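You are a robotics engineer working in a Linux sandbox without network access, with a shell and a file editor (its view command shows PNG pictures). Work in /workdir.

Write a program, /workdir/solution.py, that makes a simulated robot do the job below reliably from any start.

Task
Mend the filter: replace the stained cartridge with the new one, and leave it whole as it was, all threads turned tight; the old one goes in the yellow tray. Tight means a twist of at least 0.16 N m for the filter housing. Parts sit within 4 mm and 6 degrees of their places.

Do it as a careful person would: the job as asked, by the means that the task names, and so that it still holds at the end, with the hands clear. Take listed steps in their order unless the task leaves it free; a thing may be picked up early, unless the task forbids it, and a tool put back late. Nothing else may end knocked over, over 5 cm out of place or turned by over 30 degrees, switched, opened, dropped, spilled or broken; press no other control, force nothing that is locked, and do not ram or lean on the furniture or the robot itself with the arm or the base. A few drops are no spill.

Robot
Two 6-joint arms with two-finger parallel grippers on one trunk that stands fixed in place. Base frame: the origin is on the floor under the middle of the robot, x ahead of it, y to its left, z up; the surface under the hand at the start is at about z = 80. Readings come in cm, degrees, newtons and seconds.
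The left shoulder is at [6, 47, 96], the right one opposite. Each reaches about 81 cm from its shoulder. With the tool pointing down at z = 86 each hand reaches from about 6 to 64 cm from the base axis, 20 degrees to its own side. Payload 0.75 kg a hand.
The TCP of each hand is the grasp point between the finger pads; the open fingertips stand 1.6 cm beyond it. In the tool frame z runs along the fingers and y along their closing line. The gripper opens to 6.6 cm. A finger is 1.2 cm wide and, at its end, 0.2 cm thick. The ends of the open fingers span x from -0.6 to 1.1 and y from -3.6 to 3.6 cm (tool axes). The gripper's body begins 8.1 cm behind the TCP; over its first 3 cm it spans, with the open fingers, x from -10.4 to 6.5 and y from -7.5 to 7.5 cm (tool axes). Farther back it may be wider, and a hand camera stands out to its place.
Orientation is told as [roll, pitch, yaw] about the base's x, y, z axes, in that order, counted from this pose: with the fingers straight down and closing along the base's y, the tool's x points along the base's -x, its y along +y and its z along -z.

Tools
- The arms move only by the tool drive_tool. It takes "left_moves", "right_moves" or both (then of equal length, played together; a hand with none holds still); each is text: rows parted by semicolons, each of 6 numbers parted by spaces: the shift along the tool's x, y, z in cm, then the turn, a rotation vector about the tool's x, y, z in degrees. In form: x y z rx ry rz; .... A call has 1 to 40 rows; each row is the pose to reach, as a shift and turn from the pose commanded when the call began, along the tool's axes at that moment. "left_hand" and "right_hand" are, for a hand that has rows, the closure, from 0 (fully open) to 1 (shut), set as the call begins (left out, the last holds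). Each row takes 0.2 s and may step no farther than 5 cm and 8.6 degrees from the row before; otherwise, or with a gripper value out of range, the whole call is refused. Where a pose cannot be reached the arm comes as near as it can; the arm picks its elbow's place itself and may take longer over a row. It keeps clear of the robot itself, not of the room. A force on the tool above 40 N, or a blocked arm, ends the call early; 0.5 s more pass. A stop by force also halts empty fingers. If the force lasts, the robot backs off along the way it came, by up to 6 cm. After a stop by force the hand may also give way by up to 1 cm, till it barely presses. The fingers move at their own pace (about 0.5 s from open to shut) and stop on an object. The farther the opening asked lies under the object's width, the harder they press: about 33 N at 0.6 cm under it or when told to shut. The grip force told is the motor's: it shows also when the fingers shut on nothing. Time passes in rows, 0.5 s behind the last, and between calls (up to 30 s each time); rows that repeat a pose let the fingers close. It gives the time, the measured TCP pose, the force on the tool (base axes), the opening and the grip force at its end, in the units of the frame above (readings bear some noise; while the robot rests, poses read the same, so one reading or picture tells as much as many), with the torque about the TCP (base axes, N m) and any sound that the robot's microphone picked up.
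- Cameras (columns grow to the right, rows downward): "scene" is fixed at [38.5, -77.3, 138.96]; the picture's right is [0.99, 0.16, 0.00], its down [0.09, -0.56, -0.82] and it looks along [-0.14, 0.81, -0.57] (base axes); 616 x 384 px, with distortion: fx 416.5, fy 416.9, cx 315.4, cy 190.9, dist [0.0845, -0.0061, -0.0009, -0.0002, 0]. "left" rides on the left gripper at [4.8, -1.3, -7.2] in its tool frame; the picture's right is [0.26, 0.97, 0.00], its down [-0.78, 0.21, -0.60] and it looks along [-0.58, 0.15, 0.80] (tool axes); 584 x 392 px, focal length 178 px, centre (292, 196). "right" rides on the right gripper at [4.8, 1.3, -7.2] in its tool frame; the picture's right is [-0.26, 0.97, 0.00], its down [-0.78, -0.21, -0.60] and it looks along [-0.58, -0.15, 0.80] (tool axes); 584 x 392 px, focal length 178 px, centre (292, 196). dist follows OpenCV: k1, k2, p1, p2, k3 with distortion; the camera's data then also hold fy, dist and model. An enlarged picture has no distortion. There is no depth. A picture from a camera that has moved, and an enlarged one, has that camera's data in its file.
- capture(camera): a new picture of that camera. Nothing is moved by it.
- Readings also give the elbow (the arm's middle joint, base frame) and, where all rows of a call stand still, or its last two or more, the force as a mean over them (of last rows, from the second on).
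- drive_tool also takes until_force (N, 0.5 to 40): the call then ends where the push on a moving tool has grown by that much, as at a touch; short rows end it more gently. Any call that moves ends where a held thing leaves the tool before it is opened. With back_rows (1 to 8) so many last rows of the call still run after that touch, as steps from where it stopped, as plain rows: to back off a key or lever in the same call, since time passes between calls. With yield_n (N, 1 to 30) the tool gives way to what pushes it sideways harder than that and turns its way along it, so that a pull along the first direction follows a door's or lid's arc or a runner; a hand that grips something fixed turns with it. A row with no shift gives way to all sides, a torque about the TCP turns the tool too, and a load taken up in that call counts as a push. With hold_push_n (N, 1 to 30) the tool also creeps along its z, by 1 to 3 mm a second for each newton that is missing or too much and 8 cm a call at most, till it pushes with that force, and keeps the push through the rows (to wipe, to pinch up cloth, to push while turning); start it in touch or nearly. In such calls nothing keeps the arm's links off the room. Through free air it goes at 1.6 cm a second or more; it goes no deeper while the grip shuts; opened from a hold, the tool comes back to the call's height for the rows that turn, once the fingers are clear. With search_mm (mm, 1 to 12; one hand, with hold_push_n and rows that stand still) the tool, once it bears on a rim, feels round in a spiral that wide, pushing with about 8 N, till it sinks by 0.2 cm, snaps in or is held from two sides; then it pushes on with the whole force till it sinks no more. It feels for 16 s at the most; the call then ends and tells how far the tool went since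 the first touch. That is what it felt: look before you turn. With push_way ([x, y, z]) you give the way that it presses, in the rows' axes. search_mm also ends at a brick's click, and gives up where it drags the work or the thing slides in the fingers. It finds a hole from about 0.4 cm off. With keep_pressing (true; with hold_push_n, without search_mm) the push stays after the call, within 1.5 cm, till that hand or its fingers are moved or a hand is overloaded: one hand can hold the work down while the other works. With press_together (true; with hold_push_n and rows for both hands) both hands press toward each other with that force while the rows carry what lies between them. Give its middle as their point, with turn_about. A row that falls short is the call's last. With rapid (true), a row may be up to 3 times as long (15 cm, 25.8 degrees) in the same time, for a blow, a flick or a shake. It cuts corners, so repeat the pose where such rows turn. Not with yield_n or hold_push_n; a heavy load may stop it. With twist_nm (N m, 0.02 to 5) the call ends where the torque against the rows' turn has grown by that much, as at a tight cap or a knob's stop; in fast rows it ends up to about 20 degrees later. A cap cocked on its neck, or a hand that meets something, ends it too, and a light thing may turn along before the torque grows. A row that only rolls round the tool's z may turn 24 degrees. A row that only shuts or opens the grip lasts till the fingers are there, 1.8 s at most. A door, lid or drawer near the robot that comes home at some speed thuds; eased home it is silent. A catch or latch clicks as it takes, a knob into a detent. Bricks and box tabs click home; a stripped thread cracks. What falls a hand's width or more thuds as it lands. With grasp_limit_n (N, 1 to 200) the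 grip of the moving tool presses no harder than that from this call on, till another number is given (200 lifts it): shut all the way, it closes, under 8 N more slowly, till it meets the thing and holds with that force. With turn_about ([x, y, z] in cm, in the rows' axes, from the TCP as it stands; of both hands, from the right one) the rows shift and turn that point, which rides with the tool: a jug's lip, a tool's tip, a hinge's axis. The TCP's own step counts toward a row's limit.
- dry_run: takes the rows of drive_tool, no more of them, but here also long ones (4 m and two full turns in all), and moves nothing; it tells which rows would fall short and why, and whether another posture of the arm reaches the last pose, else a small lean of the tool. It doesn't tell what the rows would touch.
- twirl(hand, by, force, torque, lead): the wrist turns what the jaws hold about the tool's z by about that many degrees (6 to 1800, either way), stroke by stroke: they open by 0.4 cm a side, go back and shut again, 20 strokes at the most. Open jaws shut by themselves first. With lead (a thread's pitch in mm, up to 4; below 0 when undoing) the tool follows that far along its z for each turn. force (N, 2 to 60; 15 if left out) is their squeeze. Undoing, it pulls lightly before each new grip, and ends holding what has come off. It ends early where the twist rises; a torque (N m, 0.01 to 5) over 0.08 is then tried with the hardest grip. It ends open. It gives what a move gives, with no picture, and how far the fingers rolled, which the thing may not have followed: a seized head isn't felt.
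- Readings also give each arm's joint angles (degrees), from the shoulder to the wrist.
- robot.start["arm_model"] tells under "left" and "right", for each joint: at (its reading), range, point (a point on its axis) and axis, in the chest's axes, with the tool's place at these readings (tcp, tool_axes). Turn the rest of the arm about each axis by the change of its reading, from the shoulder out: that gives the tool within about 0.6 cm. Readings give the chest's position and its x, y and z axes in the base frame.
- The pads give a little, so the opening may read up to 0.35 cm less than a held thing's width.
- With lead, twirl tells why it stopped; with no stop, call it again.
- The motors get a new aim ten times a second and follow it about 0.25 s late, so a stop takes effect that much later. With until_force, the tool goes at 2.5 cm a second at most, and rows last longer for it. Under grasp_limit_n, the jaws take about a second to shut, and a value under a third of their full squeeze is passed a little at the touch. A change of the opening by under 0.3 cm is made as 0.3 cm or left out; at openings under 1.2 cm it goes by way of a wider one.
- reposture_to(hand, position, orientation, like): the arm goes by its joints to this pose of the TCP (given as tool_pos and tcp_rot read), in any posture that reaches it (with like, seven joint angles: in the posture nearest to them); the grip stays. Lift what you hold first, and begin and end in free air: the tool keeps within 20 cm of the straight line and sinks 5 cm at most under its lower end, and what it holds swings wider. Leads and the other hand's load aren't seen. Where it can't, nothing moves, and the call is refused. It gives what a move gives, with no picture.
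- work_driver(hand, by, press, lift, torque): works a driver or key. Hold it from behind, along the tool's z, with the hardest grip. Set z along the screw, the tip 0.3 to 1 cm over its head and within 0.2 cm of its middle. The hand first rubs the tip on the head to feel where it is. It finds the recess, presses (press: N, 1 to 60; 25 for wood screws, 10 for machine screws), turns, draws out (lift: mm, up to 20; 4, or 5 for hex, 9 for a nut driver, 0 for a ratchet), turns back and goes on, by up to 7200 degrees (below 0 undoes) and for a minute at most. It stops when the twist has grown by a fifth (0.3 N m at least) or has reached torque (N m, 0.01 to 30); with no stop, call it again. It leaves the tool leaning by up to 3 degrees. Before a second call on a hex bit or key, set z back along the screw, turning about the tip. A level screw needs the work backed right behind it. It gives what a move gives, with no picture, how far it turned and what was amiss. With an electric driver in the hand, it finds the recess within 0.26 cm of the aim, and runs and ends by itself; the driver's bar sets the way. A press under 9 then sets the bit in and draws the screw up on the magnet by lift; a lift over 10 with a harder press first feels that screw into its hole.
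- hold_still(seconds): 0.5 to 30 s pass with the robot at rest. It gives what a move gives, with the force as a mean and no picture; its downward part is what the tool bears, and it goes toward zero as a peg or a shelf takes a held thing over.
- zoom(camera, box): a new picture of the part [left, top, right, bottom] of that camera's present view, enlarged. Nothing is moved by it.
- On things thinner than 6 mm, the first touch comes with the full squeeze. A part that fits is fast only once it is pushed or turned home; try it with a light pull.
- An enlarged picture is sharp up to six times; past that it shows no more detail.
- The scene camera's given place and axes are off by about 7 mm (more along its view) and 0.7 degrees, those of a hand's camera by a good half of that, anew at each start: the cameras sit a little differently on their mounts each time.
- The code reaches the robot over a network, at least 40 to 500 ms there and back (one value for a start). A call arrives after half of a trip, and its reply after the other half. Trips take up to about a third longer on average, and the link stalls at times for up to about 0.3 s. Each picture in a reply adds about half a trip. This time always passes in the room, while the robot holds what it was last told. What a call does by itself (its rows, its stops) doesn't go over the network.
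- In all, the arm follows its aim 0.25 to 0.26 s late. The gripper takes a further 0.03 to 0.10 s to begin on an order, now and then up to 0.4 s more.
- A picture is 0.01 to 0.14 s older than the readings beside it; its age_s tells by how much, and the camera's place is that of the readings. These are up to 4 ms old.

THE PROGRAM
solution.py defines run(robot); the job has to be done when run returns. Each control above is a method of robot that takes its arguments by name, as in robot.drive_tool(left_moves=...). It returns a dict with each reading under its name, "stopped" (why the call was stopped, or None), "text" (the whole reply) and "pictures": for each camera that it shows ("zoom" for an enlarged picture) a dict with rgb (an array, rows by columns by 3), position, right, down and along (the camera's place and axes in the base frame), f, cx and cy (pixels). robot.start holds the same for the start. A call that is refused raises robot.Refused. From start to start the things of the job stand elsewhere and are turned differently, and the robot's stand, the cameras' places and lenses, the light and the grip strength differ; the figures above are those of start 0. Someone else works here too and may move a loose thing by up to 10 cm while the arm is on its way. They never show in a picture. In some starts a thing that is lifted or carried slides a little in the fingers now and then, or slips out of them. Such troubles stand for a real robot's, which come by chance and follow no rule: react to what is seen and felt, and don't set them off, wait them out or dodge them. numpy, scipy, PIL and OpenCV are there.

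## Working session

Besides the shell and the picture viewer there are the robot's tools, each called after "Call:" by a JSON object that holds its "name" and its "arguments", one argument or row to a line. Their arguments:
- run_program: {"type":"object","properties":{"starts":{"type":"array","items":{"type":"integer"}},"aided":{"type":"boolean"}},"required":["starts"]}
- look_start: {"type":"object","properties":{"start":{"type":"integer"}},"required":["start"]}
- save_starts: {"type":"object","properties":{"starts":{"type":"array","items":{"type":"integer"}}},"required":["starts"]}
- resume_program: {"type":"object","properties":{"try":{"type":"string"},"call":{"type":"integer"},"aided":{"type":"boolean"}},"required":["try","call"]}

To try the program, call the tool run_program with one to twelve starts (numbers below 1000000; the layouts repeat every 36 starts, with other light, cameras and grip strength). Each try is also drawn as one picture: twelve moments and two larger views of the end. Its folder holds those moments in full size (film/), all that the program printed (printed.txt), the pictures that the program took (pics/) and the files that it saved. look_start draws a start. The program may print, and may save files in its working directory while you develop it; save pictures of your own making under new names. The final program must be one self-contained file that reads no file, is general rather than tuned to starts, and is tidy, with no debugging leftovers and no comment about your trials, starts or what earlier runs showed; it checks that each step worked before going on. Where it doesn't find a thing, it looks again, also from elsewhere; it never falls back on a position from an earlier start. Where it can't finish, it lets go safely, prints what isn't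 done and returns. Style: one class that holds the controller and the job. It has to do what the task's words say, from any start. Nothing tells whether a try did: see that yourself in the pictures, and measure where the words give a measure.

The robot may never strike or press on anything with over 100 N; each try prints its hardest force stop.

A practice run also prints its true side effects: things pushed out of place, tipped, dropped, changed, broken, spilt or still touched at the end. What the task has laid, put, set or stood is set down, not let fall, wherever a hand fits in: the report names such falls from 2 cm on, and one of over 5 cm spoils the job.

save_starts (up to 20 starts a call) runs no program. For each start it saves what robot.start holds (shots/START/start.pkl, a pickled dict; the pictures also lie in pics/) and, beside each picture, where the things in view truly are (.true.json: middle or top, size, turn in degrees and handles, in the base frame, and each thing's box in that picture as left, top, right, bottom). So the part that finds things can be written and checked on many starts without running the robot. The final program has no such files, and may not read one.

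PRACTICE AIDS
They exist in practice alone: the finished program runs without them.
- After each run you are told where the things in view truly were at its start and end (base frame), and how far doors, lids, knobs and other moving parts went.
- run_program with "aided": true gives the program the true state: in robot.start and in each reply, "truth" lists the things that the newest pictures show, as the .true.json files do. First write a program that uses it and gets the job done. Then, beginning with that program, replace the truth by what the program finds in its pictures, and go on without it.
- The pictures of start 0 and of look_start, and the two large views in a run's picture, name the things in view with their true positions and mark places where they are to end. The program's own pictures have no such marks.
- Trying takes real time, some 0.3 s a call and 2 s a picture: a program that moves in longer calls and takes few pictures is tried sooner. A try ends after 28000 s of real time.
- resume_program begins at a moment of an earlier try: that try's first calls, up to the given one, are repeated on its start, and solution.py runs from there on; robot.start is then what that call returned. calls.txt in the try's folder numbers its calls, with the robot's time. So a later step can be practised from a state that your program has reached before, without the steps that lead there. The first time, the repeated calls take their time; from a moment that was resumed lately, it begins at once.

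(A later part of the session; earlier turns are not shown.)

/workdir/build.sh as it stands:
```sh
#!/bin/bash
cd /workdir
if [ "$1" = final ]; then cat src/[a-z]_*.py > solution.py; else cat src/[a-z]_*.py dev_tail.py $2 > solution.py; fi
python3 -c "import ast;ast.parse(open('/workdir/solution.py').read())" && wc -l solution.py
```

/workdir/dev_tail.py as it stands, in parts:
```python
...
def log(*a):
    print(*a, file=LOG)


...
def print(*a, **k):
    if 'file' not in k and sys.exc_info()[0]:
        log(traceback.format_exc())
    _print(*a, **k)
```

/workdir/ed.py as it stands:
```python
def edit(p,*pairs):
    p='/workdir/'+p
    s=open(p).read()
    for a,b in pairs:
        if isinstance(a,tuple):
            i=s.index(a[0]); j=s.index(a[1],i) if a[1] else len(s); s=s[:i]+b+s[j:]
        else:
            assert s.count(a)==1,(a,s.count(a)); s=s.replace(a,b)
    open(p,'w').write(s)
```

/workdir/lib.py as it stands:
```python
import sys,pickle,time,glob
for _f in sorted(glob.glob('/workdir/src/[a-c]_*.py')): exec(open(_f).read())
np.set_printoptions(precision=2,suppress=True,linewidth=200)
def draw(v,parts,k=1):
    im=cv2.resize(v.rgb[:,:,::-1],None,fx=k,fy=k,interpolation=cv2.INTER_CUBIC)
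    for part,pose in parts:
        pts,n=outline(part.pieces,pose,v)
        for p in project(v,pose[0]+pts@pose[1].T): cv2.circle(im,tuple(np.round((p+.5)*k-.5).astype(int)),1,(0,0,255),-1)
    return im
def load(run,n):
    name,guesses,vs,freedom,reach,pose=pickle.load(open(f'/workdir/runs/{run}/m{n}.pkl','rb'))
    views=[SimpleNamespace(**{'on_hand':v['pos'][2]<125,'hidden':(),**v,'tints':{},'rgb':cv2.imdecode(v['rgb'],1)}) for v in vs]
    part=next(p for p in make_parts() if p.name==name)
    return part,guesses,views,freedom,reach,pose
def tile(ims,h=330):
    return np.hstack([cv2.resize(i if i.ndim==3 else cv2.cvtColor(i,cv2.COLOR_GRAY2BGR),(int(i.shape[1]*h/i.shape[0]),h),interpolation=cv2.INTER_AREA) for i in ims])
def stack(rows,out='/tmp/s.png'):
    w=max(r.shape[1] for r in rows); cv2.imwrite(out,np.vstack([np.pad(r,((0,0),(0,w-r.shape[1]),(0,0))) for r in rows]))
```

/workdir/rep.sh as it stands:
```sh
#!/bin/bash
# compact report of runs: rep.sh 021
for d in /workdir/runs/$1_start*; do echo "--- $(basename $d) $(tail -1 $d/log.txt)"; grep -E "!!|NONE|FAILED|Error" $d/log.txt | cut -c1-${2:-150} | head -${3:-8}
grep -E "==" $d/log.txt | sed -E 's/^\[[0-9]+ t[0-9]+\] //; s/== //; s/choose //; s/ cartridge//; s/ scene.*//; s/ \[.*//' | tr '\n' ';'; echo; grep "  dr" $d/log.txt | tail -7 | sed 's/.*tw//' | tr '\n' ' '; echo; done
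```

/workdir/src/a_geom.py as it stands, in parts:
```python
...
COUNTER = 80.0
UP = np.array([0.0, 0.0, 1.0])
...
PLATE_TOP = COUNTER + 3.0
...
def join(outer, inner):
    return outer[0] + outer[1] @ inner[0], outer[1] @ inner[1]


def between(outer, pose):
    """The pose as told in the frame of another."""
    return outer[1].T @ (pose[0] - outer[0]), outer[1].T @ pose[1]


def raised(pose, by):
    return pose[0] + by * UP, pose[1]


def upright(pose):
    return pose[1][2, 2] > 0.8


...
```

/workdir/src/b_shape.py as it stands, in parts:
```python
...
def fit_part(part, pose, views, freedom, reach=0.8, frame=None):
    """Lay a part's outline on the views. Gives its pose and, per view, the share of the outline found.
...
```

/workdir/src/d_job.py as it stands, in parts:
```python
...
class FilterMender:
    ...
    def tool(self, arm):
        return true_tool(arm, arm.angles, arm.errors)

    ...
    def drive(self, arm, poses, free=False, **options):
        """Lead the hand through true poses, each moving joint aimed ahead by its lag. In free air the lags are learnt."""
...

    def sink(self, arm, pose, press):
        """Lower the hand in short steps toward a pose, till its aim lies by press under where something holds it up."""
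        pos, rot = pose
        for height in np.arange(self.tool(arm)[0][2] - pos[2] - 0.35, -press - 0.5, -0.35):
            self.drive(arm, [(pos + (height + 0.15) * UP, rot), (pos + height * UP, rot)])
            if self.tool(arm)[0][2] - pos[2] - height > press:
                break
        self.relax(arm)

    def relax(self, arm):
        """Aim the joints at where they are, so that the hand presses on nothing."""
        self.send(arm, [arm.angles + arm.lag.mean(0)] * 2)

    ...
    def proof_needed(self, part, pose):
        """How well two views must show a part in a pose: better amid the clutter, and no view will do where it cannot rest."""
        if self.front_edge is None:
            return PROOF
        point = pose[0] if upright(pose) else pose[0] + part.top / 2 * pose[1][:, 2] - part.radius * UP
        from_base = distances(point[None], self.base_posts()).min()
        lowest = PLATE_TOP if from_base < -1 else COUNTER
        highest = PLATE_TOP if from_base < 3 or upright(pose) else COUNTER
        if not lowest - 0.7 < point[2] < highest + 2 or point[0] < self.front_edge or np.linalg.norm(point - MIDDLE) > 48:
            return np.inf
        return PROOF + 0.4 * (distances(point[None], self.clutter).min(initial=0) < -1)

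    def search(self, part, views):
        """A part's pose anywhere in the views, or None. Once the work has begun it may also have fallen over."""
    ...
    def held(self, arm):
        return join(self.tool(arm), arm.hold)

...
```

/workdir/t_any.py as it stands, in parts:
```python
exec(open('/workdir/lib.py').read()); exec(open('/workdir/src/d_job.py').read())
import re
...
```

```bash
cd /workdir && python3 - <<'EOF'
from ed import edit
edit('src/d_job.py',("highest = PLATE_TOP if from_base < 3 or upright(pose) else COUNTER","highest = PLATE_TOP if from_base < (12 if upright(pose) else 3) else COUNTER"))
EOF
cat > t_boss.py <<'EOF'
exec(open('/workdir/lib.py').read())
S=pickle.load(open('set.pkl','rb'))
for r in S:
    if r['name']!='boss': continue
    part,guesses,views,freedom,reach,pose=load(r['run'],r['n'])
    ref=[q for q in S if q['run']==r['run'] and q['name']=='stained cartridge' and q['ok'] and abs(q['pos'][2]-84.2)<.3 and abs(q['z']-84.2)<.1 and q['n']<r['n']]
    if not ref: continue
    ref=ref[0]; T=ref['pos'][:2]
    p,sh=fit_part(part,guesses[0],views,part.freedom,.8)
    p2,_=fit_part(part,(guesses[0][0]+[.3,-.3,0],np.eye(3)),views,part.freedom,.8)
    print(r['run'][:3]+'_'+r['run'][9:].ljust(2),r['n'],'old',r['pos'][:2]-T,'new',p[0][:2]-T,'off start',p2[0][:2]-T,sh)
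EOF
python3 t_boss.py
```

```text
021_1  26 old [0.01 0.02] new [0.01 0.02] off start [0.01 0.02] [0.97 0.82 0.58]
021_10 29 old [-0.03  0.27] new [-0.    0.06] off start [-0.    0.06] [0.81 1.   0.62]
021_3  25 old [-0.01  0.09] new [ 0.07 -0.21] off start [ 0.07 -0.21] [0.59 0.63 0.62]
021_5  25 old [-0.14  0.01] new [0.02 0.01] off start [0.03 0.01] [0.76 0.85 0.55]
021_6  26 old [0.   0.02] new [-0.   -0.01] off start [-0.   -0.01] [1.   0.68 0.68]
021_7  27 old [ 0.02 -0.02] new [ 0.01 -0.03] off start [ 0.01 -0.03] [0.58 0.84 0.61]
021_8  25 old [0.06 0.19] new [ 0.04 -0.04] off start [ 0.04 -0.04] [0.73 0.77 0.59]
021_9  25 old [0.04 0.07] new [0.04 0.07] off start [0.05 0.07] [0.91 0.67 0.59]
023_1  28 old [-0.04 -0.03] new [-0.04 -0.05] off start [-0.04 -0.06] [0.85 0.94 0.58]
023_12 31 old [-0.04  0.02] new [ 0.07 -0.02] off start [ 0.07 -0.02] [0.46 0.68 0.51]
023_16 30 old [-0.06  0.28] new [0.02 0.02] off start [0.02 0.01] [0.31 1.   0.64]
023_23 28 old [0.13 0.04] new [ 0.07 -0.08] off start [ 0.08 -0.08] [0.78 0.82 0.51]
023_24 44 old [0.03 0.07] new [0.03 0.05] off start [0.03 0.05] [0.56 0.74 0.74]
023_30 28 old [0.04 0.06] new [0.03 0.04] off start [0.03 0.03] [0.84 0.82 0.65]
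023_33 28 old [-0.06 -0.06] new [-0.07 -0.07] off start [-0.07 -0.07] [1.   0.7  0.73]
026_20 58 old [-0.06  0.09] new [-0.05  0.1 ] off start [-0.05  0.1 ] [0.69 0.63 0.38]
030_20 45 old [0.04 0.08] new [0.05 0.09] off start [0.05 0.09] [0.87 1.   0.49]
031_14 28 old [ 0.04 -0.08] new [ 0.05 -0.09] off start [ 0.05 -0.09] [0.76 1.   0.45]
031_15 28 old [ 0.04 -0.03] new [ 0.05 -0.02] off start [ 0.05 -0.02] [0.56 1.   0.39]
031_17 28 old [ 0.03 -0.07] new [ 0.04 -0.07] off start [ 0.04 -0.07] [0.82 1.   0.42]
031_19 28 old [0.   0.01] new [ 0.02 -0.11] off start [ 0.02 -0.11] [0.54 1.   0.39]
031_21 28 old [ 0.12 -0.04] new [ 0.13 -0.04] off start [ 0.13 -0.04] [0.77 1.   0.51]
031_22 28 old [ 0.04 -0.03] new [ 0.06 -0.05] off start [ 0.06 -0.04] [0.53 1.   0.42]
031_25 28 old [ 0.01 -0.08] new [ 0.03 -0.09] off start [ 0.03 -0.09] [0.19 1.   0.39]
031_3  28 old [0.   0.03] new [0.01 0.02] off start [0.01 0.02] [0.5  1.   0.52]
```

```bash
cd /workdir && awk '/choose new/{f=1} /choose housing/{if(f)exit} f' runs/031_start15/log.txt | grep -E " m[0-9]+ |jaws" | cut -c1-170; echo; for d in runs/031_start{3,14,15,19,22,25}; do python3 - $d <<'EOF'
import re,sys,numpy as np
L=open(sys.argv[1]+'/log.txt').read().split('\n'); out=[]
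for i,l in enumerate(L):
    if 'jaws 0' in l and '  dr' in L[i-1] and any(' OK ' in x for x in L[i-14:i]):
        k=i-1
        while '  dr' in L[k]: k-=1
        e=[float(re.search(r'err \[(.*?)\]',x)[1].split()[2]) for x in L[k+1:i]]
        F=[float(re.search(r'F \[(.*?)\]',x)[1].split(',')[2]) for x in L[k+1:i]]
        if 'jaws 1' not in L[k]: out.append(f'{e[-3:]} F{F[-3:]}')
print(sys.argv[1][5:],' | '.join(out))
EOF
done
```

```text
[205 t355] m25 new cartridge OK [35.45 14.02 79.89] ax [ 0. -0.] [0.76 0.95 0.81] T [35.7, 13.9] z80.0 yaw-46.0 tilt0
[208 t363]   jaws 1.0 4.0 21.5 moved [0.01 0.09 0.02] F [0.0, 0.7, 0.8] T [0.09, -0.07, 0.04]
[214 t367] m26 new cartridge OK [35.22 14.1  83.29] ax [ 0.63 -0.26] [0.58 0.9  0.59] T [35.5, 14.0] z83.3 yaw-46.0 tilt1
[219 t374] m27 new cartridge OK [36.2   0.28 88.38] ax [ 0.14 -0.42] [0.07 0.78 0.68] T [36.5, 0.1] z88.4 yaw-85.0 tilt0
[219 t374] m28 boss OK [36.31  0.17 83.  ] ax [0. 0.] [0.87 1.   0.47] T [36.5, -3.8] z80.0 yaw-90.0 tilt0
[225 t379] m29 new cartridge OK [35.94  0.5  83.1 ] ax [ 3.52 -3.3 ] [0.53 0.6  0.5 ] T [36.6, 0.0] z86.2 yaw-85.0 tilt0
[239 t399]   jaws 0.0 6.6 0.1 moved [ 0.02 -0.02  0.02] F [0.5, -0.6, -0.2] T [0.03, 0.02, -0.02]
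[244 t402] m30 new cartridge OK [36.31  0.14 84.07] ax [ 0. -0.] [0.18 0.89 0.66] T [36.5, 0.0] z84.2 yaw-85.0 tilt0

031_start3 [0.06, 0.22, 0.54] F[-1.2, -0.3, 4.7] | [-0.15, 0.19, 0.53] F[-0.6, 0.9, 0.9] | [0.38, 0.71, 1.05] F[3.5, 3.0, 9.8] | [0.01, 0.21, 0.56] F[-1.8, -1.2, 6.2]
031_start14 [0.09, 0.27, 0.58] F[-1.6, 0.3, 4.3] | [0.02, 0.27, 0.57] F[-0.9, 2.3, 7.0] | [0.3, 0.65, 1.0] F[3.2, 6.1, 9.8] | [-0.02, 0.33, 0.68] F[-1.3, 3.5, 1.9]
031_start15 [0.1, 0.16, 0.49] F[-2.0, -1.0, 3.1] | [-0.06, 0.13, 0.44] F[-2.1, -1.8, 2.7] | [-0.1, -0.13, -0.03] F[-2.0, -1.7, -1.4] | [-0.04, 0.16, 0.49] F[-1.1, -4.1, 2.1]
031_start19 [-0.06, 0.09, 0.44] F[-2.1, -2.5, 4.1] | [0.11, 0.28, 0.61] F[-2.3, 0.0, 5.5] | [0.32, 0.6, 0.94] F[-1.3, 4.6, 4.7] | [-0.07, 0.31, 0.65] F[-5.4, 0.7, 1.0]
031_start22 [-0.11, 0.08, 0.43] F[-2.2, -1.8, 0.7] | [0.08, 0.2, 0.54] F[-1.4, 0.3, 5.4] | [0.19, 0.54, 0.88] F[-0.4, -3.0, 4.1] | [-0.11, 0.3, 0.64] F[-5.4, 1.2, 5.6]
031_start25 [0.04, 0.25, 0.56] F[-1.3, 0.7, 3.9] | [0.02, 0.25, 0.57] F[-2.0, 3.4, 3.3] | [0.36, 0.71, 1.06] F[0.4, 4.0, 6.4] | [-0.19, 0.19, 0.51] F[-9.2, -0.8, 3.8]
```

```bash
cd /workdir && python3 - <<'EOF'
from ed import edit
edit('src/d_job.py',(("    def sink(","    def relax("),'''    def sink(self, arm, pose, press):
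        """Lower the load in short steps to about a pose, till the aim lies by press under where something holds it up."""
        pos, rot = pose
        for height in np.arange(self.tool(arm)[0][2] - pos[2] - 0.35, -4.0, -0.35):
            self.drive(arm, [(pos + (height + 0.15) * UP, rot), (pos + height * UP, rot)])
            if self.tool(arm)[0][2] - pos[2] - height > press:
                break
        self.relax(arm)
        deeper = max(0.0, pos[2] - self.tool(arm)[0][2])
        arm.hold = between(self.tool(arm), raised(self.held(arm), deeper))

'''))
EOF
./build.sh
```

```text
1556 solution.py
```

Call:
{"name": "run_program", "arguments": {
  "starts": [17,21,15,26,27,28,29,31],
  "aided": true
}}

```text
start 17: the program ran to its end; ended at 764 s after 420 calls; force stops 0; side effects: none; picture: runs/032_start17/film.png
truly, at the start (base frame, cm): cartridge middle [43.9, 8.5, 84.6], turned 154.0 degrees; filter housing middle [36.5, -5.0, 90.0], turned -90.0 degrees; stained cartridge middle [36.5, -5.0, 88.8], turned -90.0 degrees; scrap top [35.0, -27.5, 80.4], turned -88.0 degrees; yellow tray middle [35.0, -27.5, 81.1], turned -88.0 degrees; water filter base middle [36.5, -8.8, 87.0], turned -90.0 degrees; mug middle [54.0, -36.0, 84.7], turned -120.0 degrees; rice cooker heat dial middle [59.3, -18.8, 85.2], turned to 210.0 degrees (shut 210.0, open 0.0); dial middle [55.0, 4.0, 84.8], turned to 0.0 degrees (shut 0.0, open 355.0); ginger root middle [53.5, 12.0, 81.1], turned -10.0 degrees; kitchen timer middle [55.0, 4.0, 81.7], turned -100.0 degrees; small sauce bowl middle [54.5, -7.0, 82.5], turned -120.0 degrees; small rice bowl middle [43.2, 34.0, 82.8], turned -100.0 degrees; rice cooker lid middle [72.3, -20.1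, 101.5], turned -96.0 degrees; pepper mill's head middle [65.0, 0.0, 94.7], turned to 0.0 degrees (shut 0.0, open 360.0); striped tea towel middle [36.1, -54.7, 80.1], its own corners [[24.8, -41.2, 80.1], [24.4, -67.0, 80.1], [46.6, -67.7, 80.3], [47.1, -41.9, 80.1]], 100% lying open
truly, at the end (base frame, cm): cartridge middle [36.5, -5.0, 88.8], turned 150.0 degrees; filter housing middle [36.5, -5.0, 90.0], turned -59.0 degrees; stained cartridge middle [35.3, -27.5, 85.0], turned -136.0 degrees; scrap top [35.0, -27.5, 80.4], turned -88.0 degrees; yellow tray middle [35.0, -27.5, 81.1], turned -88.0 degrees; water filter base middle [36.5, -8.8, 87.0], turned -90.0 degrees; small rice bowl middle [43.2, 34.0, 82.8], turned -100.0 degrees; dial middle [55.0, 4.0, 84.8], turned to 0.0 degrees (shut 0.0, open 355.0); ginger root middle [53.5, 12.0, 81.1], turned -10.0 degrees; kitchen timer middle [55.0, 4.0, 81.7], turned -100.0 degrees; mug middle [54.0, -36.0, 84.7], turned -120.0 degrees; rice cooker heat dial middle [59.3, -18.8, 85.2], turned to 210.0 degrees (shut 210.0, open 0.0); induction plate heat dial middle [56.4, 29.0, 83.7], turned to 210.0 degrees (shut 210.0, open 0.0); small sauce bowl middle [54.5, -7.0, 82.5], turned -120.0 degrees; striped tea towel middle [36.1, -54.7, 80.1], its own corners [[24.8, -41.2, 80.1], [24.4, -67.0, 80.1], [46.6, -67.7, 80.3], [47.1, -41.9, 80.1]], 100% lying open; pepper mill's head middle [65.0, 0.0, 94.7], turned to 0.0 degrees (shut 0.0, open 360.0)
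truly, parts that move: rice cooker heat dial turns from 210 (shut) to 0 (open) degrees: 210 at the start, 210 to 210 on the way, 210 at the end; dial turns from 0 (shut) to 355 (open) degrees: 0 at the start, 0 to 0 on the way, 0 at the end; pepper mill's head turns from 0 (shut) to 360 (open) degrees: 0 at the start, 0 to 0 on the way, 0 at the end; induction plate heat dial turns from 210 (shut) to 0 (open) degrees: 210 at the start, 210 to 210 on the way, 210 at the end; kettle lid turns from 0 (shut) to 82 (open) degrees: -0 at the start, -0 to -0 on the way, -0 at the end; kettle switch turns from 0 (shut) to 14 (open) degrees: 0 at the start, 0 to 0 on the way, 0 at the end
The filter is mended.

start 21: the program ran to its end; ended at 671 s after 404 calls; force stops 0; side effects: none; picture: runs/032_start21/film.png
truly, at the start (base frame, cm): cartridge middle [47.3, 16.6, 84.6], turned 162.0 degrees; filter housing middle [41.5, 5.0, 90.0], turned -90.0 degrees; stained cartridge middle [41.5, 5.0, 88.8], turned -90.0 degrees; scrap top [40.0, -17.5, 80.4], turned -88.0 degrees; yellow tray middle [40.0, -17.5, 81.1], turned -88.0 degrees; water filter base middle [41.5, 1.2, 87.0], turned -90.0 degrees; dial middle [60.0, 14.0, 84.8], turned to 0.0 degrees (shut 0.0, open 355.0); ginger root middle [58.5, 22.0, 81.1], turned -10.0 degrees; kitchen timer middle [60.0, 14.0, 81.7], turned -100.0 degrees; small rice bowl middle [48.2, 44.0, 82.8], turned -100.0 degrees; small sauce bowl middle [59.5, 3.0, 82.5], turned -120.0 degrees; pepper mill's head middle [70.0, 10.0, 94.7], turned to 0.0 degrees (shut 0.0, open 360.0); mug middle [59.0, -26.0, 84.7], turned -120.0 degrees; rice cooker heat dial middle [64.3, -8.8, 85.2], turned to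 210.0 degrees (shut 210.0, open 0.0); induction plate heat dial middle [61.4, 39.0, 83.7], turned to 210.0 degrees (shut 210.0, open 0.0)
truly, at the end (base frame, cm): cartridge middle [41.6, 5.0, 88.8], turned 98.0 degrees; filter housing middle [41.5, 5.0, 90.0], turned -31.0 degrees; stained cartridge middle [39.6, -17.0, 85.0], turned -124.0 degrees; scrap top [40.0, -17.5, 80.4], turned -88.0 degrees; yellow tray middle [40.0, -17.5, 81.1], turned -88.0 degrees; water filter base middle [41.5, 1.2, 87.0], turned -90.0 degrees; small rice bowl middle [48.2, 44.0, 82.8], turned -100.0 degrees; dial middle [60.0, 14.0, 84.8], turned to 0.0 degrees (shut 0.0, open 355.0); mug middle [59.0, -26.0, 84.7], turned -120.0 degrees; ginger root middle [58.5, 22.0, 81.1], turned -10.0 degrees; kitchen timer middle [60.0, 14.0, 81.7], turned -100.0 degrees; rice cooker heat dial middle [64.3, -8.8, 85.2], turned to 210.0 degrees (shut 210.0, open 0.0); small sauce bowl middle [59.5, 3.0, 82.5], turned -120.0 degrees; striped tea towel middle [41.1, -44.7, 80.1], its own corners [[29.8, -31.2, 80.1], [29.4, -57.0, 80.1], [51.6, -57.7, 80.3], [52.1, -32.0, 80.1]], 100% lying open; induction plate heat dial middle [61.4, 39.0, 83.7], turned to 210.0 degrees (shut 210.0, open 0.0); pepper mill's head middle [70.0, 10.0, 94.7], turned to 0.0 degrees (shut 0.0, open 360.0)
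truly, parts that move: dial turns from 0 (shut) to 355 (open) degrees: 0 at the start, 0 to 0 on the way, 0 at the end; pepper mill's head turns from 0 (shut) to 360 (open) degrees: 0 at the start, 0 to 0 on the way, 0 at the end; rice cooker heat dial turns from 210 (shut) to 0 (open) degrees: 210 at the start, 210 to 210 on the way, 210 at the end; induction plate heat dial turns from 210 (shut) to 0 (open) degrees: 210 at the start, 210 to 210 on the way, 210 at the end; kettle switch turns from 0 (shut) to 14 (open) degrees: 0 at the start, 0 to 0 on the way, 0 at the end; kettle lid turns from 0 (shut) to 82 (open) degrees: -0 at the start, -0 to -0 on the way, -0 at the end
The filter is mended.

start 15: the program ran to its end; ended at 700 s after 429 calls; force stops 0; side effects: none; picture: runs/032_start15/film.png
truly, at the start (base frame, cm): cartridge middle [35.7, 13.9, 84.6], turned -46.0 degrees; filter housing middle [36.5, 0.0, 90.0], turned -90.0 degrees; stained cartridge middle [36.5, 0.0, 88.8], turned -90.0 degrees; scrap top [35.0, -22.5, 80.4], turned -88.0 degrees; water filter base middle [36.5, -3.8, 87.0], turned -90.0 degrees; yellow tray middle [35.0, -22.5, 81.1], turned -88.0 degrees; dial middle [55.0, 9.0, 84.8], turned to 0.0 degrees (shut 0.0, open 355.0); ginger root middle [53.5, 17.0, 81.1], turned -10.0 degrees; kitchen timer middle [55.0, 9.0, 81.7], turned -100.0 degrees; small rice bowl middle [43.2, 39.0, 82.8], turned -100.0 degrees; pepper mill's head middle [65.0, 5.0, 94.7], turned to 0.0 degrees (shut 0.0, open 360.0); small sauce bowl middle [54.5, -2.0, 82.5], turned -120.0 degrees; rice cooker heat dial middle [59.3, -13.8, 85.2], turned to 210.0 degrees (shut 210.0, open 0.0); mug middle [54.0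, -31.0, 84.7], turned -120.0 degrees; induction plate heat dial middle [56.4, 34.0, 83.7], turned to 210.0 degrees (shut 210.0, open 0.0); pepper mill middle [65.0, 5.0, 86.1], turned -90.0 degrees
truly, at the end (base frame, cm): cartridge middle [36.6, 0.0, 88.8], turned -85.0 degrees; filter housing middle [36.5, 0.0, 90.0], turned -46.0 degrees; stained cartridge middle [35.0, -22.6, 85.0], turned -137.0 degrees; scrap top [35.0, -22.5, 80.4], turned -88.0 degrees; yellow tray middle [35.0, -22.5, 81.1], turned -88.0 degrees; water filter base middle [36.5, -3.8, 87.0], turned -90.0 degrees; small rice bowl middle [43.2, 39.0, 82.8], turned -100.0 degrees; dial middle [55.0, 9.0, 84.8], turned to 0.0 degrees (shut 0.0, open 355.0); ginger root middle [53.5, 17.0, 81.1], turned -10.0 degrees; mug middle [54.0, -31.0, 84.7], turned -120.0 degrees; kitchen timer middle [55.0, 9.0, 81.7], turned -100.0 degrees; rice cooker heat dial middle [59.3, -13.8, 85.2], turned to 210.0 degrees (shut 210.0, open 0.0); small sauce bowl middle [54.5, -2.0, 82.5], turned -120.0 degrees; induction plate heat dial middle [56.4, 34.0, 83.7], turned to 210.0 degrees (shut 210.0, open 0.0); striped tea towel middle [36.1, -49.7, 80.1], its own corners [[24.8, -36.2, 80.1], [24.4, -62.0, 80.1], [46.6, -62.7, 80.3], [47.1, -36.9, 80.1]], 100% lying open; pepper mill's head middle [65.0, 5.0, 94.7], turned to 0.0 degrees (shut 0.0, open 360.0)
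truly, parts that move: dial turns from 0 (shut) to 355 (open) degrees: 0 at the start, 0 to 0 on the way, 0 at the end; pepper mill's head turns from 0 (shut) to 360 (open) degrees: 0 at the start, 0 to 0 on the way, 0 at the end; rice cooker heat dial turns from 210 (shut) to 0 (open) degrees: 210 at the start, 210 to 210 on the way, 210 at the end; induction plate heat dial turns from 210 (shut) to 0 (open) degrees: 210 at the start, 210 to 210 on the way, 210 at the end; kettle switch turns from 0 (shut) to 14 (open) degrees: 0 at the start, 0 to 0 on the way, 0 at the end
The filter is mended.

start 26: the program ran to its end; ended at 719 s after 406 calls; force stops 0; side effects: none; picture: runs/032_start26/film.png
truly, at the start (base frame, cm): cartridge middle [41.9, 19.4, 84.6], turned 147.0 degrees; filter housing middle [41.5, 5.0, 90.0], turned -90.0 degrees; stained cartridge middle [41.5, 5.0, 88.8], turned -90.0 degrees; scrap top [40.0, -17.5, 80.4], turned -88.0 degrees; water filter base middle [41.5, 1.2, 87.0], turned -90.0 degrees; yellow tray middle [40.0, -17.5, 81.1], turned -88.0 degrees; dial middle [60.0, 14.0, 84.8], turned to 0.0 degrees (shut 0.0, open 355.0); ginger root middle [58.5, 22.0, 81.1], turned -10.0 degrees; small rice bowl middle [48.2, 44.0, 82.8], turned -100.0 degrees; kitchen timer middle [60.0, 14.0, 81.7], turned -100.0 degrees; induction plate heat dial middle [61.4, 39.0, 83.7], turned to 210.0 degrees (shut 210.0, open 0.0); pepper mill's head middle [70.0, 10.0, 94.7], turned to 0.0 degrees (shut 0.0, open 360.0); small sauce bowl middle [59.5, 3.0, 82.5], turned -120.0 degrees; pepper mill middle [70.0, 10.0, 86.1], turned -90.0 degrees; mug middle [59.0, -26.0, 84.7], turned -120.0 degrees; rice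 cooker heat dial middle [64.3, -8.8, 85.2], turned to 210.0 degrees (shut 210.0, open 0.0)
truly, at the end (base frame, cm): cartridge middle [41.6, 5.0, 88.8], turned 104.0 degrees; filter housing middle [41.5, 5.0, 90.0], turned -25.0 degrees; stained cartridge middle [39.9, -17.3, 85.0], turned -125.0 degrees; scrap top [40.0, -17.5, 80.4], turned -88.0 degrees; yellow tray middle [40.0, -17.5, 81.1], turned -88.0 degrees; water filter base middle [41.5, 1.2, 87.0], turned -90.0 degrees; small rice bowl middle [48.2, 44.0, 82.8], turned -100.0 degrees; mug middle [59.0, -26.0, 84.7], turned -120.0 degrees; dial middle [60.0, 14.0, 84.8], turned to 0.0 degrees (shut 0.0, open 355.0); ginger root middle [58.5, 22.0, 81.1], turned -10.0 degrees; rice cooker heat dial middle [64.3, -8.8, 85.2], turned to 210.0 degrees (shut 210.0, open 0.0); kitchen timer middle [60.0, 14.0, 81.7], turned -100.0 degrees; small sauce bowl middle [59.5, 3.0, 82.5], turned -120.0 degrees; striped tea towel middle [41.1, -44.7, 80.1], its own corners [[29.8, -31.2, 80.1], [29.4, -57.0, 80.1], [51.6, -57.7, 80.3], [52.1, -32.0, 80.1]], 100% lying open; induction plate heat dial middle [61.4, 39.0, 83.7], turned to 210.0 degrees (shut 210.0, open 0.0); pepper mill's head middle [70.0, 10.0, 94.7], turned to 0.0 degrees (shut 0.0, open 360.0)
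truly, parts that move: dial turns from 0 (shut) to 355 (open) degrees: 0 at the start, 0 to 0 on the way, 0 at the end; induction plate heat dial turns from 210 (shut) to 0 (open) degrees: 210 at the start, 210 to 210 on the way, 210 at the end; pepper mill's head turns from 0 (shut) to 360 (open) degrees: 0 at the start, 0 to 0 on the way, 0 at the end; rice cooker heat dial turns from 210 (shut) to 0 (open) degrees: 210 at the start, 210 to 210 on the way, 210 at the end; kettle switch turns from 0 (shut) to 14 (open) degrees: 0 at the start, 0 to 0 on the way, 0 at the end; kettle lid turns from 0 (shut) to 82 (open) degrees: -0 at the start, -0 to -0 on the way, -0 at the end
The filter is mended.

start 27: the program ran to its end; ended at 722 s after 404 calls; force stops 0; side effects: none; picture: runs/032_start27/film.png
truly, at the start (base frame, cm): cartridge middle [48.6, 12.0, 84.6], turned -136.0 degrees; filter housing middle [41.5, -5.0, 90.0], turned -90.0 degrees; stained cartridge middle [41.5, -5.0, 88.8], turned -90.0 degrees; scrap top [40.0, -27.5, 80.4], turned -88.0 degrees; water filter base middle [41.5, -8.8, 87.0], turned -90.0 degrees; yellow tray middle [40.0, -27.5, 81.1], turned -88.0 degrees; small sauce bowl middle [59.5, -7.0, 82.5], turned -120.0 degrees; rice cooker heat dial middle [64.3, -18.8, 85.2], turned to 210.0 degrees (shut 210.0, open 0.0); mug middle [59.0, -36.0, 84.7], turned -120.0 degrees; small rice bowl middle [48.2, 34.0, 82.8], turned -100.0 degrees
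truly, at the end (base frame, cm): cartridge middle [41.2, -5.0, 88.8], turned -152.0 degrees; filter housing middle [41.3, -5.0, 90.0], turned -88.0 degrees; stained cartridge middle [40.0, -27.3, 85.0], turned -139.0 degrees; scrap top [40.0, -27.5, 80.4], turned -88.0 degrees; yellow tray middle [40.0, -27.5, 81.1], turned -88.0 degrees; water filter base middle [41.4, -8.8, 87.0], turned -89.0 degrees; small rice bowl middle [48.2, 34.0, 82.8], turned -100.0 degrees; dial middle [60.0, 4.0, 84.8], turned to 0.0 degrees (shut 0.0, open 355.0); ginger root middle [58.5, 12.0, 81.1], turned -10.0 degrees; kitchen timer middle [60.0, 4.0, 81.7], turned -100.0 degrees; mug middle [59.0, -36.0, 84.7], turned -120.0 degrees; small sauce bowl middle [59.5, -7.0, 82.5], turned -120.0 degrees; rice cooker heat dial middle [64.3, -18.8, 85.2], turned to 210.0 degrees (shut 210.0, open 0.0); induction plate heat dial middle [61.4, 29.0, 83.7], turned to 210.0 degrees (shut 210.0, open 0.0); striped tea towel middle [41.1, -54.7, 80.1], its own corners [[29.8, -41.2, 80.1], [29.4, -67.0, 80.1], [51.6, -67.7, 80.3], [52.1, -42.0, 80.1]], 100% lying open; pepper mill's head middle [70.0, 0.0, 94.7], turned to 0.0 degrees (shut 0.0, open 360.0)
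truly, parts that move: rice cooker heat dial turns from 210 (shut) to 0 (open) degrees: 210 at the start, 210 to 210 on the way, 210 at the end; dial turns from 0 (shut) to 355 (open) degrees: 0 at the start, 0 to 0 on the way, 0 at the end; induction plate heat dial turns from 210 (shut) to 0 (open) degrees: 210 at the start, 210 to 210 on the way, 210 at the end; pepper mill's head turns from 0 (shut) to 360 (open) degrees: 0 at the start, 0 to 0 on the way, 0 at the end; kettle lid turns from 0 (shut) to 82 (open) degrees: -0 at the start, -0 to -0 on the way, -0 at the end; kettle switch turns from 0 (shut) to 14 (open) degrees: 0 at the start, 0 to 0 on the way, 0 at the end
The filter is mended.

start 28: the program ran to its end; ended at 828 s after 470 calls; force stops 0; side effects: none; picture: runs/032_start28/film.png
truly, at the start (base frame, cm): cartridge middle [34.6, 14.4, 84.6], turned -164.0 degrees; filter housing middle [36.5, 0.0, 90.0], turned -90.0 degrees; stained cartridge middle [36.5, 0.0, 88.8], turned -90.0 degrees; scrap top [35.0, -22.5, 80.4], turned -88.0 degrees; water filter base middle [36.5, -3.8, 87.0], turned -90.0 degrees; yellow tray middle [35.0, -22.5, 81.1], turned -88.0 degrees; dial middle [55.0, 9.0, 84.8], turned to 0.0 degrees (shut 0.0, open 355.0); ginger root middle [53.5, 17.0, 81.1], turned -10.0 degrees; kitchen timer middle [55.0, 9.0, 81.7], turned -100.0 degrees; rice cooker heat dial middle [59.3, -13.8, 85.2], turned to 210.0 degrees (shut 210.0, open 0.0); small sauce bowl middle [54.5, -2.0, 82.5], turned -120.0 degrees; pepper mill's head middle [65.0, 5.0, 94.7], turned to 0.0 degrees (shut 0.0, open 360.0); mug middle [54.0, -31.0, 84.7], turned -120.0 degrees; small rice bowl middle [43.2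, 39.0, 82.8], turned -100.0 degrees; induction plate heat dial middle [56.4, 34.0, 83.7], turned to 210.0 degrees (shut 210.0, open 0.0); pepper mill middle [65.0, 5.0, 86.1], turned -90.0 degrees
truly, at the end (base frame, cm): cartridge middle [36.5, 0.1, 88.8], turned 157.0 degrees; filter housing middle [36.5, 0.0, 90.0], turned -76.0 degrees; stained cartridge middle [35.2, -22.5, 85.0], turned -122.0 degrees; scrap top [35.0, -22.5, 80.4], turned -88.0 degrees; yellow tray middle [35.0, -22.5, 81.1], turned -88.0 degrees; water filter base middle [36.5, -3.8, 87.0], turned -90.0 degrees; small rice bowl middle [43.2, 39.0, 82.8], turned -100.0 degrees; dial middle [55.0, 9.0, 84.8], turned to 0.0 degrees (shut 0.0, open 355.0); ginger root middle [53.5, 17.0, 81.1], turned -10.0 degrees; mug middle [54.0, -31.0, 84.7], turned -120.0 degrees; kitchen timer middle [55.0, 9.0, 81.7], turned -100.0 degrees; rice cooker heat dial middle [59.3, -13.8, 85.2], turned to 210.0 degrees (shut 210.0, open 0.0); small sauce bowl middle [54.5, -2.0, 82.5], turned -120.0 degrees; induction plate heat dial middle [56.4, 34.0, 83.7], turned to 210.0 degrees (shut 210.0, open 0.0); striped tea towel middle [36.1, -49.7, 80.1], its own corners [[24.8, -36.2, 80.1], [24.4, -62.0, 80.1], [46.6, -62.7, 80.3], [47.1, -36.9, 80.1]], 100% lying open; pepper mill's head middle [65.0, 5.0, 94.7], turned to 0.0 degrees (shut 0.0, open 360.0)
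truly, parts that move: dial turns from 0 (shut) to 355 (open) degrees: 0 at the start, 0 to 0 on the way, 0 at the end; rice cooker heat dial turns from 210 (shut) to 0 (open) degrees: 210 at the start, 210 to 210 on the way, 210 at the end; pepper mill's head turns from 0 (shut) to 360 (open) degrees: 0 at the start, 0 to 0 on the way, 0 at the end; induction plate heat dial turns from 210 (shut) to 0 (open) degrees: 210 at the start, 210 to 210 on the way, 210 at the end; kettle switch turns from 0 (shut) to 14 (open) degrees: 0 at the start, 0 to 0 on the way, 0 at the end
The filter is mended.

start 29: the program ran to its end; ended at 702 s after 388 calls; force stops 0; side effects: none; picture: runs/032_start29/film.png
truly, at the start (base frame, cm): cartridge middle [35.1, 12.6, 84.6], turned -163.0 degrees; filter housing middle [36.5, -5.0, 90.0], turned -90.0 degrees; stained cartridge middle [36.5, -5.0, 88.8], turned -90.0 degrees; scrap top [35.0, -27.5, 80.4], turned -88.0 degrees; yellow tray middle [35.0, -27.5, 81.1], turned -88.0 degrees; water filter base middle [36.5, -8.8, 87.0], turned -90.0 degrees; rice cooker heat dial middle [59.3, -18.8, 85.2], turned to 210.0 degrees (shut 210.0, open 0.0); mug middle [54.0, -36.0, 84.7], turned -120.0 degrees; dial middle [55.0, 4.0, 84.8], turned to 0.0 degrees (shut 0.0, open 355.0); small sauce bowl middle [54.5, -7.0, 82.5], turned -120.0 degrees; kitchen timer middle [55.0, 4.0, 81.7], turned -100.0 degrees; ginger root middle [53.5, 12.0, 81.1], turned -10.0 degrees; rice cooker lid middle [72.3, -20.2, 101.5], turned -96.0 degrees; pepper mill's head middle [65.0, 0.0, 94.7], turned to 0.0 degrees (shut 0.0, open 360.0); small rice bowl middle [43.2, 34.0, 82.8], turned -100.0 degrees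; rice cooker middle [72.3, -20.2, 89.5], turned -96.0 degrees
truly, at the end (base frame, cm): cartridge middle [36.5, -5.0, 88.8], turned -173.0 degrees; filter housing middle [36.5, -5.0, 90.0], turned -25.0 degrees; stained cartridge middle [34.9, -27.5, 85.0], turned -140.0 degrees; scrap top [35.0, -27.5, 80.4], turned -88.0 degrees; yellow tray middle [35.0, -27.5, 81.1], turned -88.0 degrees; water filter base middle [36.5, -8.8, 87.0], turned -90.0 degrees; small rice bowl middle [43.2, 34.0, 82.8], turned -100.0 degrees; dial middle [55.0, 4.0, 84.8], turned to 0.0 degrees (shut 0.0, open 355.0); ginger root middle [53.5, 12.0, 81.1], turned -10.0 degrees; kitchen timer middle [55.0, 4.0, 81.7], turned -100.0 degrees; mug middle [54.0, -36.0, 84.7], turned -120.0 degrees; induction plate heat dial middle [56.4, 29.0, 83.7], turned to 210.0 degrees (shut 210.0, open 0.0); rice cooker heat dial middle [59.3, -18.8, 85.2], turned to 210.0 degrees (shut 210.0, open 0.0); small sauce bowl middle [54.5, -7.0, 82.5], turned -120.0 degrees; pepper mill's head middle [65.0, 0.0, 94.7], turned to 0.0 degrees (shut 0.0, open 360.0); striped tea towel middle [36.1, -54.7, 80.1], its own corners [[24.8, -41.2, 80.1], [24.4, -67.0, 80.1], [46.6, -67.7, 80.3], [47.1, -42.0, 80.1]], 100% lying open
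truly, parts that move: rice cooker heat dial turns from 210 (shut) to 0 (open) degrees: 210 at the start, 210 to 210 on the way, 210 at the end; dial turns from 0 (shut) to 355 (open) degrees: 0 at the start, 0 to 0 on the way, 0 at the end; pepper mill's head turns from 0 (shut) to 360 (open) degrees: 0 at the start, 0 to 0 on the way, 0 at the end; induction plate heat dial turns from 210 (shut) to 0 (open) degrees: 210 at the start, 210 to 210 on the way, 210 at the end; kettle lid turns from 0 (shut) to 82 (open) degrees: -0 at the start, -0 to -0 on the way, -0 at the end; kettle switch turns from 0 (shut) to 14 (open) degrees: 0 at the start, 0 to 0 on the way, 0 at the end
The filter is mended.

start 31: the program ran to its end; ended at 775 s after 453 calls; force stops 0; side effects: none; picture: runs/032_start31/film.png
truly, at the start (base frame, cm): cartridge middle [33.0, 15.6, 84.6], turned -20.0 degrees; filter housing middle [36.5, 0.0, 90.0], turned -90.0 degrees; stained cartridge middle [36.5, 0.0, 88.8], turned -90.0 degrees; scrap top [35.0, -22.5, 80.4], turned -88.0 degrees; water filter base middle [36.5, -3.8, 87.0], turned -90.0 degrees; yellow tray middle [35.0, -22.5, 81.1], turned -88.0 degrees; rice cooker heat dial middle [59.3, -13.8, 85.2], turned to 210.0 degrees (shut 210.0, open 0.0); small sauce bowl middle [54.5, -2.0, 82.5], turned -120.0 degrees; dial middle [55.0, 9.0, 84.8], turned to 0.0 degrees (shut 0.0, open 355.0); mug middle [54.0, -31.0, 84.7], turned -120.0 degrees; kitchen timer middle [55.0, 9.0, 81.7], turned -100.0 degrees; ginger root middle [53.5, 17.0, 81.1], turned -10.0 degrees; pepper mill's head middle [65.0, 5.0, 94.7], turned to 0.0 degrees (shut 0.0, open 360.0); rice cooker lid middle [72.3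, -15.1, 101.5], turned -96.0 degrees; small rice bowl middle [43.2, 39.0, 82.8], turned -100.0 degrees; pepper mill middle [65.0, 5.0, 86.1], turned -90.0 degrees
truly, at the end (base frame, cm): cartridge middle [36.5, 0.1, 88.8], turned -58.0 degrees; filter housing middle [36.5, 0.1, 90.0], turned -19.0 degrees; stained cartridge middle [34.9, -22.4, 85.0], turned -122.0 degrees; scrap top [35.0, -22.5, 80.4], turned -88.0 degrees; yellow tray middle [35.0, -22.5, 81.1], turned -88.0 degrees; water filter base middle [36.5, -3.7, 87.0], turned -90.0 degrees; small rice bowl middle [43.2, 39.0, 82.8], turned -100.0 degrees; dial middle [55.0, 9.0, 84.8], turned to 0.0 degrees (shut 0.0, open 355.0); ginger root middle [53.5, 17.0, 81.1], turned -10.0 degrees; mug middle [54.0, -31.0, 84.7], turned -120.0 degrees; kitchen timer middle [55.0, 9.0, 81.7], turned -100.0 degrees; rice cooker heat dial middle [59.3, -13.8, 85.2], turned to 210.0 degrees (shut 210.0, open 0.0); small sauce bowl middle [54.5, -2.0, 82.5], turned -120.0 degrees; induction plate heat dial middle [56.4, 34.0, 83.7], turned to 210.0 degrees (shut 210.0, open 0.0); striped tea towel middle [36.1, -49.7, 80.1], its own corners [[24.8, -36.2, 80.1], [24.4, -62.0, 80.1], [46.6, -62.7, 80.3], [47.1, -36.9, 80.1]], 100% lying open; pepper mill's head middle [65.0, 5.0, 94.7], turned to 0.0 degrees (shut 0.0, open 360.0)
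truly, parts that move: rice cooker heat dial turns from 210 (shut) to 0 (open) degrees: 210 at the start, 210 to 210 on the way, 210 at the end; dial turns from 0 (shut) to 355 (open) degrees: 0 at the start, 0 to 0 on the way, 0 at the end; pepper mill's head turns from 0 (shut) to 360 (open) degrees: 0 at the start, 0 to 0 on the way, 0 at the end; induction plate heat dial turns from 210 (shut) to 0 (open) degrees: 210 at the start, 210 to 210 on the way, 210 at the end; kettle switch turns from 0 (shut) to 14 (open) degrees: 0 at the start, 0 to 0 on the way, 0 at the end
The filter is mended.
```

```bash
cd /workdir && cat > t_tight.py <<'EOF'
import re,sys,glob
for d in sorted(sum([glob.glob(f'runs/{r}_start*') for r in sys.argv[1:]],[])):
    L=open(d+'/log.txt').read().split('\n')
    ks=[i for i,l in enumerate(L) if '== knob' in l]
    if len(ks)<2: continue
    k=max(i for i,l in enumerate(L) if 'choose housing' in l)
    ys=[(float(m[2]),float(m[1]),float(re.search(r'OK \[(.*?)\]',l)[1].split()[2])) for l in L[k:] for m in [re.search(r'housing OK.* z([\d.]+) yaw(\S+)',l)] if m]
    k2=next(i for i in ks if i>k)
    tw=[l.split('tw')[-1].strip() for l in L[k2:] if '  dr' in l]
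    z=[re.search(r'OK \[(.*?)\]',l)[1].split()[2] for l in L[k2:] if 'housing OK' in l]
    on=[y for y in ys if y[1]<83.9]
    print(d[5:].ljust(12),'yaw/z',' '.join(f'{y[0]:.0f}/{y[1]}' for y in on),'| seen',z[-1],'| tw',' '.join(tw[-9:]))
EOF
python3 t_tight.py 031 032; ./rep.sh 032 150 4 | grep -v "^ -0\|^ 0\."
```

```text
031_start14  yaw/z -14/80.0 -14/82.5 -12/83.6 -12/83.6 -12/83.6 -171/83.5 29/83.4 -131/83.2 70/83.1 -32/83.0 | seen 82.97 | tw -0.08 -0.06 -0.15 -0.17 -0.29 -0.31 -0.31 -0.17 -0.71
031_start15  yaw/z 28/80.0 28/83.6 -28/83.6 -28/83.6 -28/83.6 173/83.5 14/83.4 -148/83.2 54/83.1 -28/83.0 | seen 82.98 | tw -0.25 -0.19 -0.25 -0.16 -0.31 -0.27 -0.09 -0.42 -0.47
031_start19  yaw/z 10/80.0 -9/83.6 -9/83.6 -9/83.6 -168/83.5 31/83.4 -129/83.2 72/83.1 -24/83.0 | seen 82.98 | tw 0.01 -0.00 -0.02 -0.03 -0.09 -0.13 -0.16 -0.17 -0.53
031_start22  yaw/z -82/80.0 -82/83.0 -11/83.6 -11/83.6 -11/83.6 -170/83.5 29/83.4 -131/83.2 70/83.1 -25/83.0 | seen 83.01 | tw -0.03 -0.15 -0.21 -0.23 -0.23 -0.35 -0.26 -0.34 -0.83
031_start25  yaw/z 5/80.0 5/82.9 44/83.6 44/83.6 44/83.6 -115/83.5 84/83.4 -75/83.2 125/83.1 29/83.0 | seen 82.95 | tw -0.04 0.01 -0.10 -0.12 -0.17 -0.33 -0.32 -0.34 -0.82
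031_start3   yaw/z 57/80.0 57/83.2 -9/83.6 -9/83.6 -9/83.6 -169/83.5 32/83.4 -128/83.2 72/83.1 -24/83.0 | seen 82.99 | tw 0.02 -0.09 -0.05 -0.04 -0.14 -0.17 -0.35 -0.19 -0.45
032_start15  yaw/z 26/80.0 26/83.6 -31/83.6 -31/83.6 -31/83.6 171/83.5 11/83.4 -149/83.2 53/83.1 -46/83.0 | seen 82.99 | tw -0.27 -0.34 -0.42 -0.21 -0.40 -0.34 -0.02 -0.36 -0.56
032_start17  yaw/z -81/80.0 -81/82.9 -8/83.6 -8/83.6 -8/83.6 -167/83.5 33/83.4 -127/83.3 74/83.1 -59/83.0 | seen 82.97 | tw -0.13 -0.11 -0.25 -0.32 -0.35 -0.35 -0.31 -0.37 -0.43
032_start21  yaw/z 12/80.0 12/83.5 -11/83.6 -11/83.6 -11/83.6 -172/83.5 29/83.4 -131/83.2 68/83.1 -31/83.0 | seen 83. | tw -0.20 -0.34 -0.32 -0.33 -0.34 -0.25 -0.41 -0.37 -0.55
032_start26  yaw/z 47/80.0 47/83.6 -10/83.6 -10/83.6 -10/83.6 -170/83.5 30/83.4 -130/83.2 70/83.1 -25/83.0 | seen 82.99 | tw -0.09 -0.07 -0.11 -0.22 -0.11 -0.26 -0.32 -0.33 -0.44
032_start27  yaw/z -54/80.0 -55/82.9 -71/83.6 -71/83.6 -71/83.6 129/83.5 -31/83.4 167/83.2 8/83.1 -88/83.0 | seen 82.99 | tw -0.06 -0.09 -0.06 -0.05 -0.10 -0.14 -0.24 -0.24 -0.72
032_start28  yaw/z 17/80.0 -58/83.6 -58/83.6 -58/83.6 -178/83.5 62/83.4 -58/83.3 -178/83.2 63/83.1 -57/83.0 -76/83.0 | seen 82.98 | tw -0.23 -0.37 -0.32 -0.34 -0.40 -0.18 -0.38 -0.40 -0.57
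032_start29  yaw/z -2/80.0 -1/82.8 -10/83.6 -10/83.6 -10/83.6 -170/83.5 30/83.4 -130/83.2 70/83.1 -25/83.0 | seen 82.97 | tw 0.00 -0.02 -0.06 -0.15 -0.23 -0.25 -0.31 -0.31 -0.46
032_start31  yaw/z 51/80.0 51/83.7 -5/83.6 -5/83.6 -5/83.6 -125/83.5 115/83.4 -6/83.3 -127/83.2 112/83.1 -9/83.0 -19/83.0 | seen 82.98 | tw -0.07 0.05 -0.04 -0.16 -0.09 -0.18 -0.16 -0.25 -0.50
--- 032_start15 cpu 62.977519394 calls 429 clock 699.5
scale 1.0072;plate yaw -0.0;knob left (0, 80);housing left 15;stained right 15;new left 10;housing left 15;knob left (3, 80);
--- 032_start17 cpu 64.205664831 calls 420 clock 763.5
  !! STOP 211 stopped in row 6 (left hand): the held thing left the tool; the commanded pose is now the measured one
scale 1.0067;plate yaw -0.1;knob right (0, 80);housing right 5;stained right 10;new left 25;new left 25;housing right 5;knob right (0, 80);
--- 032_start21 cpu 60.300168424 calls 404 clock 670.8
scale 1.0179;plate yaw -0.1;knob left (0, 80);housing left 15;stained right 45;new left 10;housing left 15;knob left (0, 80);
--- 032_start26 cpu 61.915021248 calls 406 clock 718.8
scale 1.0169;plate yaw -0.2;knob left (0, 80);housing left 15;stained right 45;new left 10;housing left 15;knob left (0, 80);
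--- 032_start27 cpu 61.778494894 calls 404 clock 721.7
scale 1.006;plate yaw -0.1;knob right (0, 80);housing right 15;stained right 10;new left 30;housing right 15;knob right (0, 80);
--- 032_start28 cpu 63.662204011 calls 470 clock 828.2
scale 1.0074;plate yaw 0.2;knob left (3, 80);housing left 20;stained right 10;new left 10;housing left 20;knob left (3, 60);
--- 032_start29 cpu 62.992268733 calls 388 clock 701.6
scale 1.02;plate yaw -0.1;knob right (0, 80);housing right 10;stained right 10;new left 20;housing right 10;knob right (0, 80);
--- 032_start31 cpu 64.841952071 calls 453 clock 774.6
scale 1.0269;plate yaw 0.2;knob left (3, 60);housing left 20;stained right 10;new left 15;housing left 20;knob left (6, 60);
```

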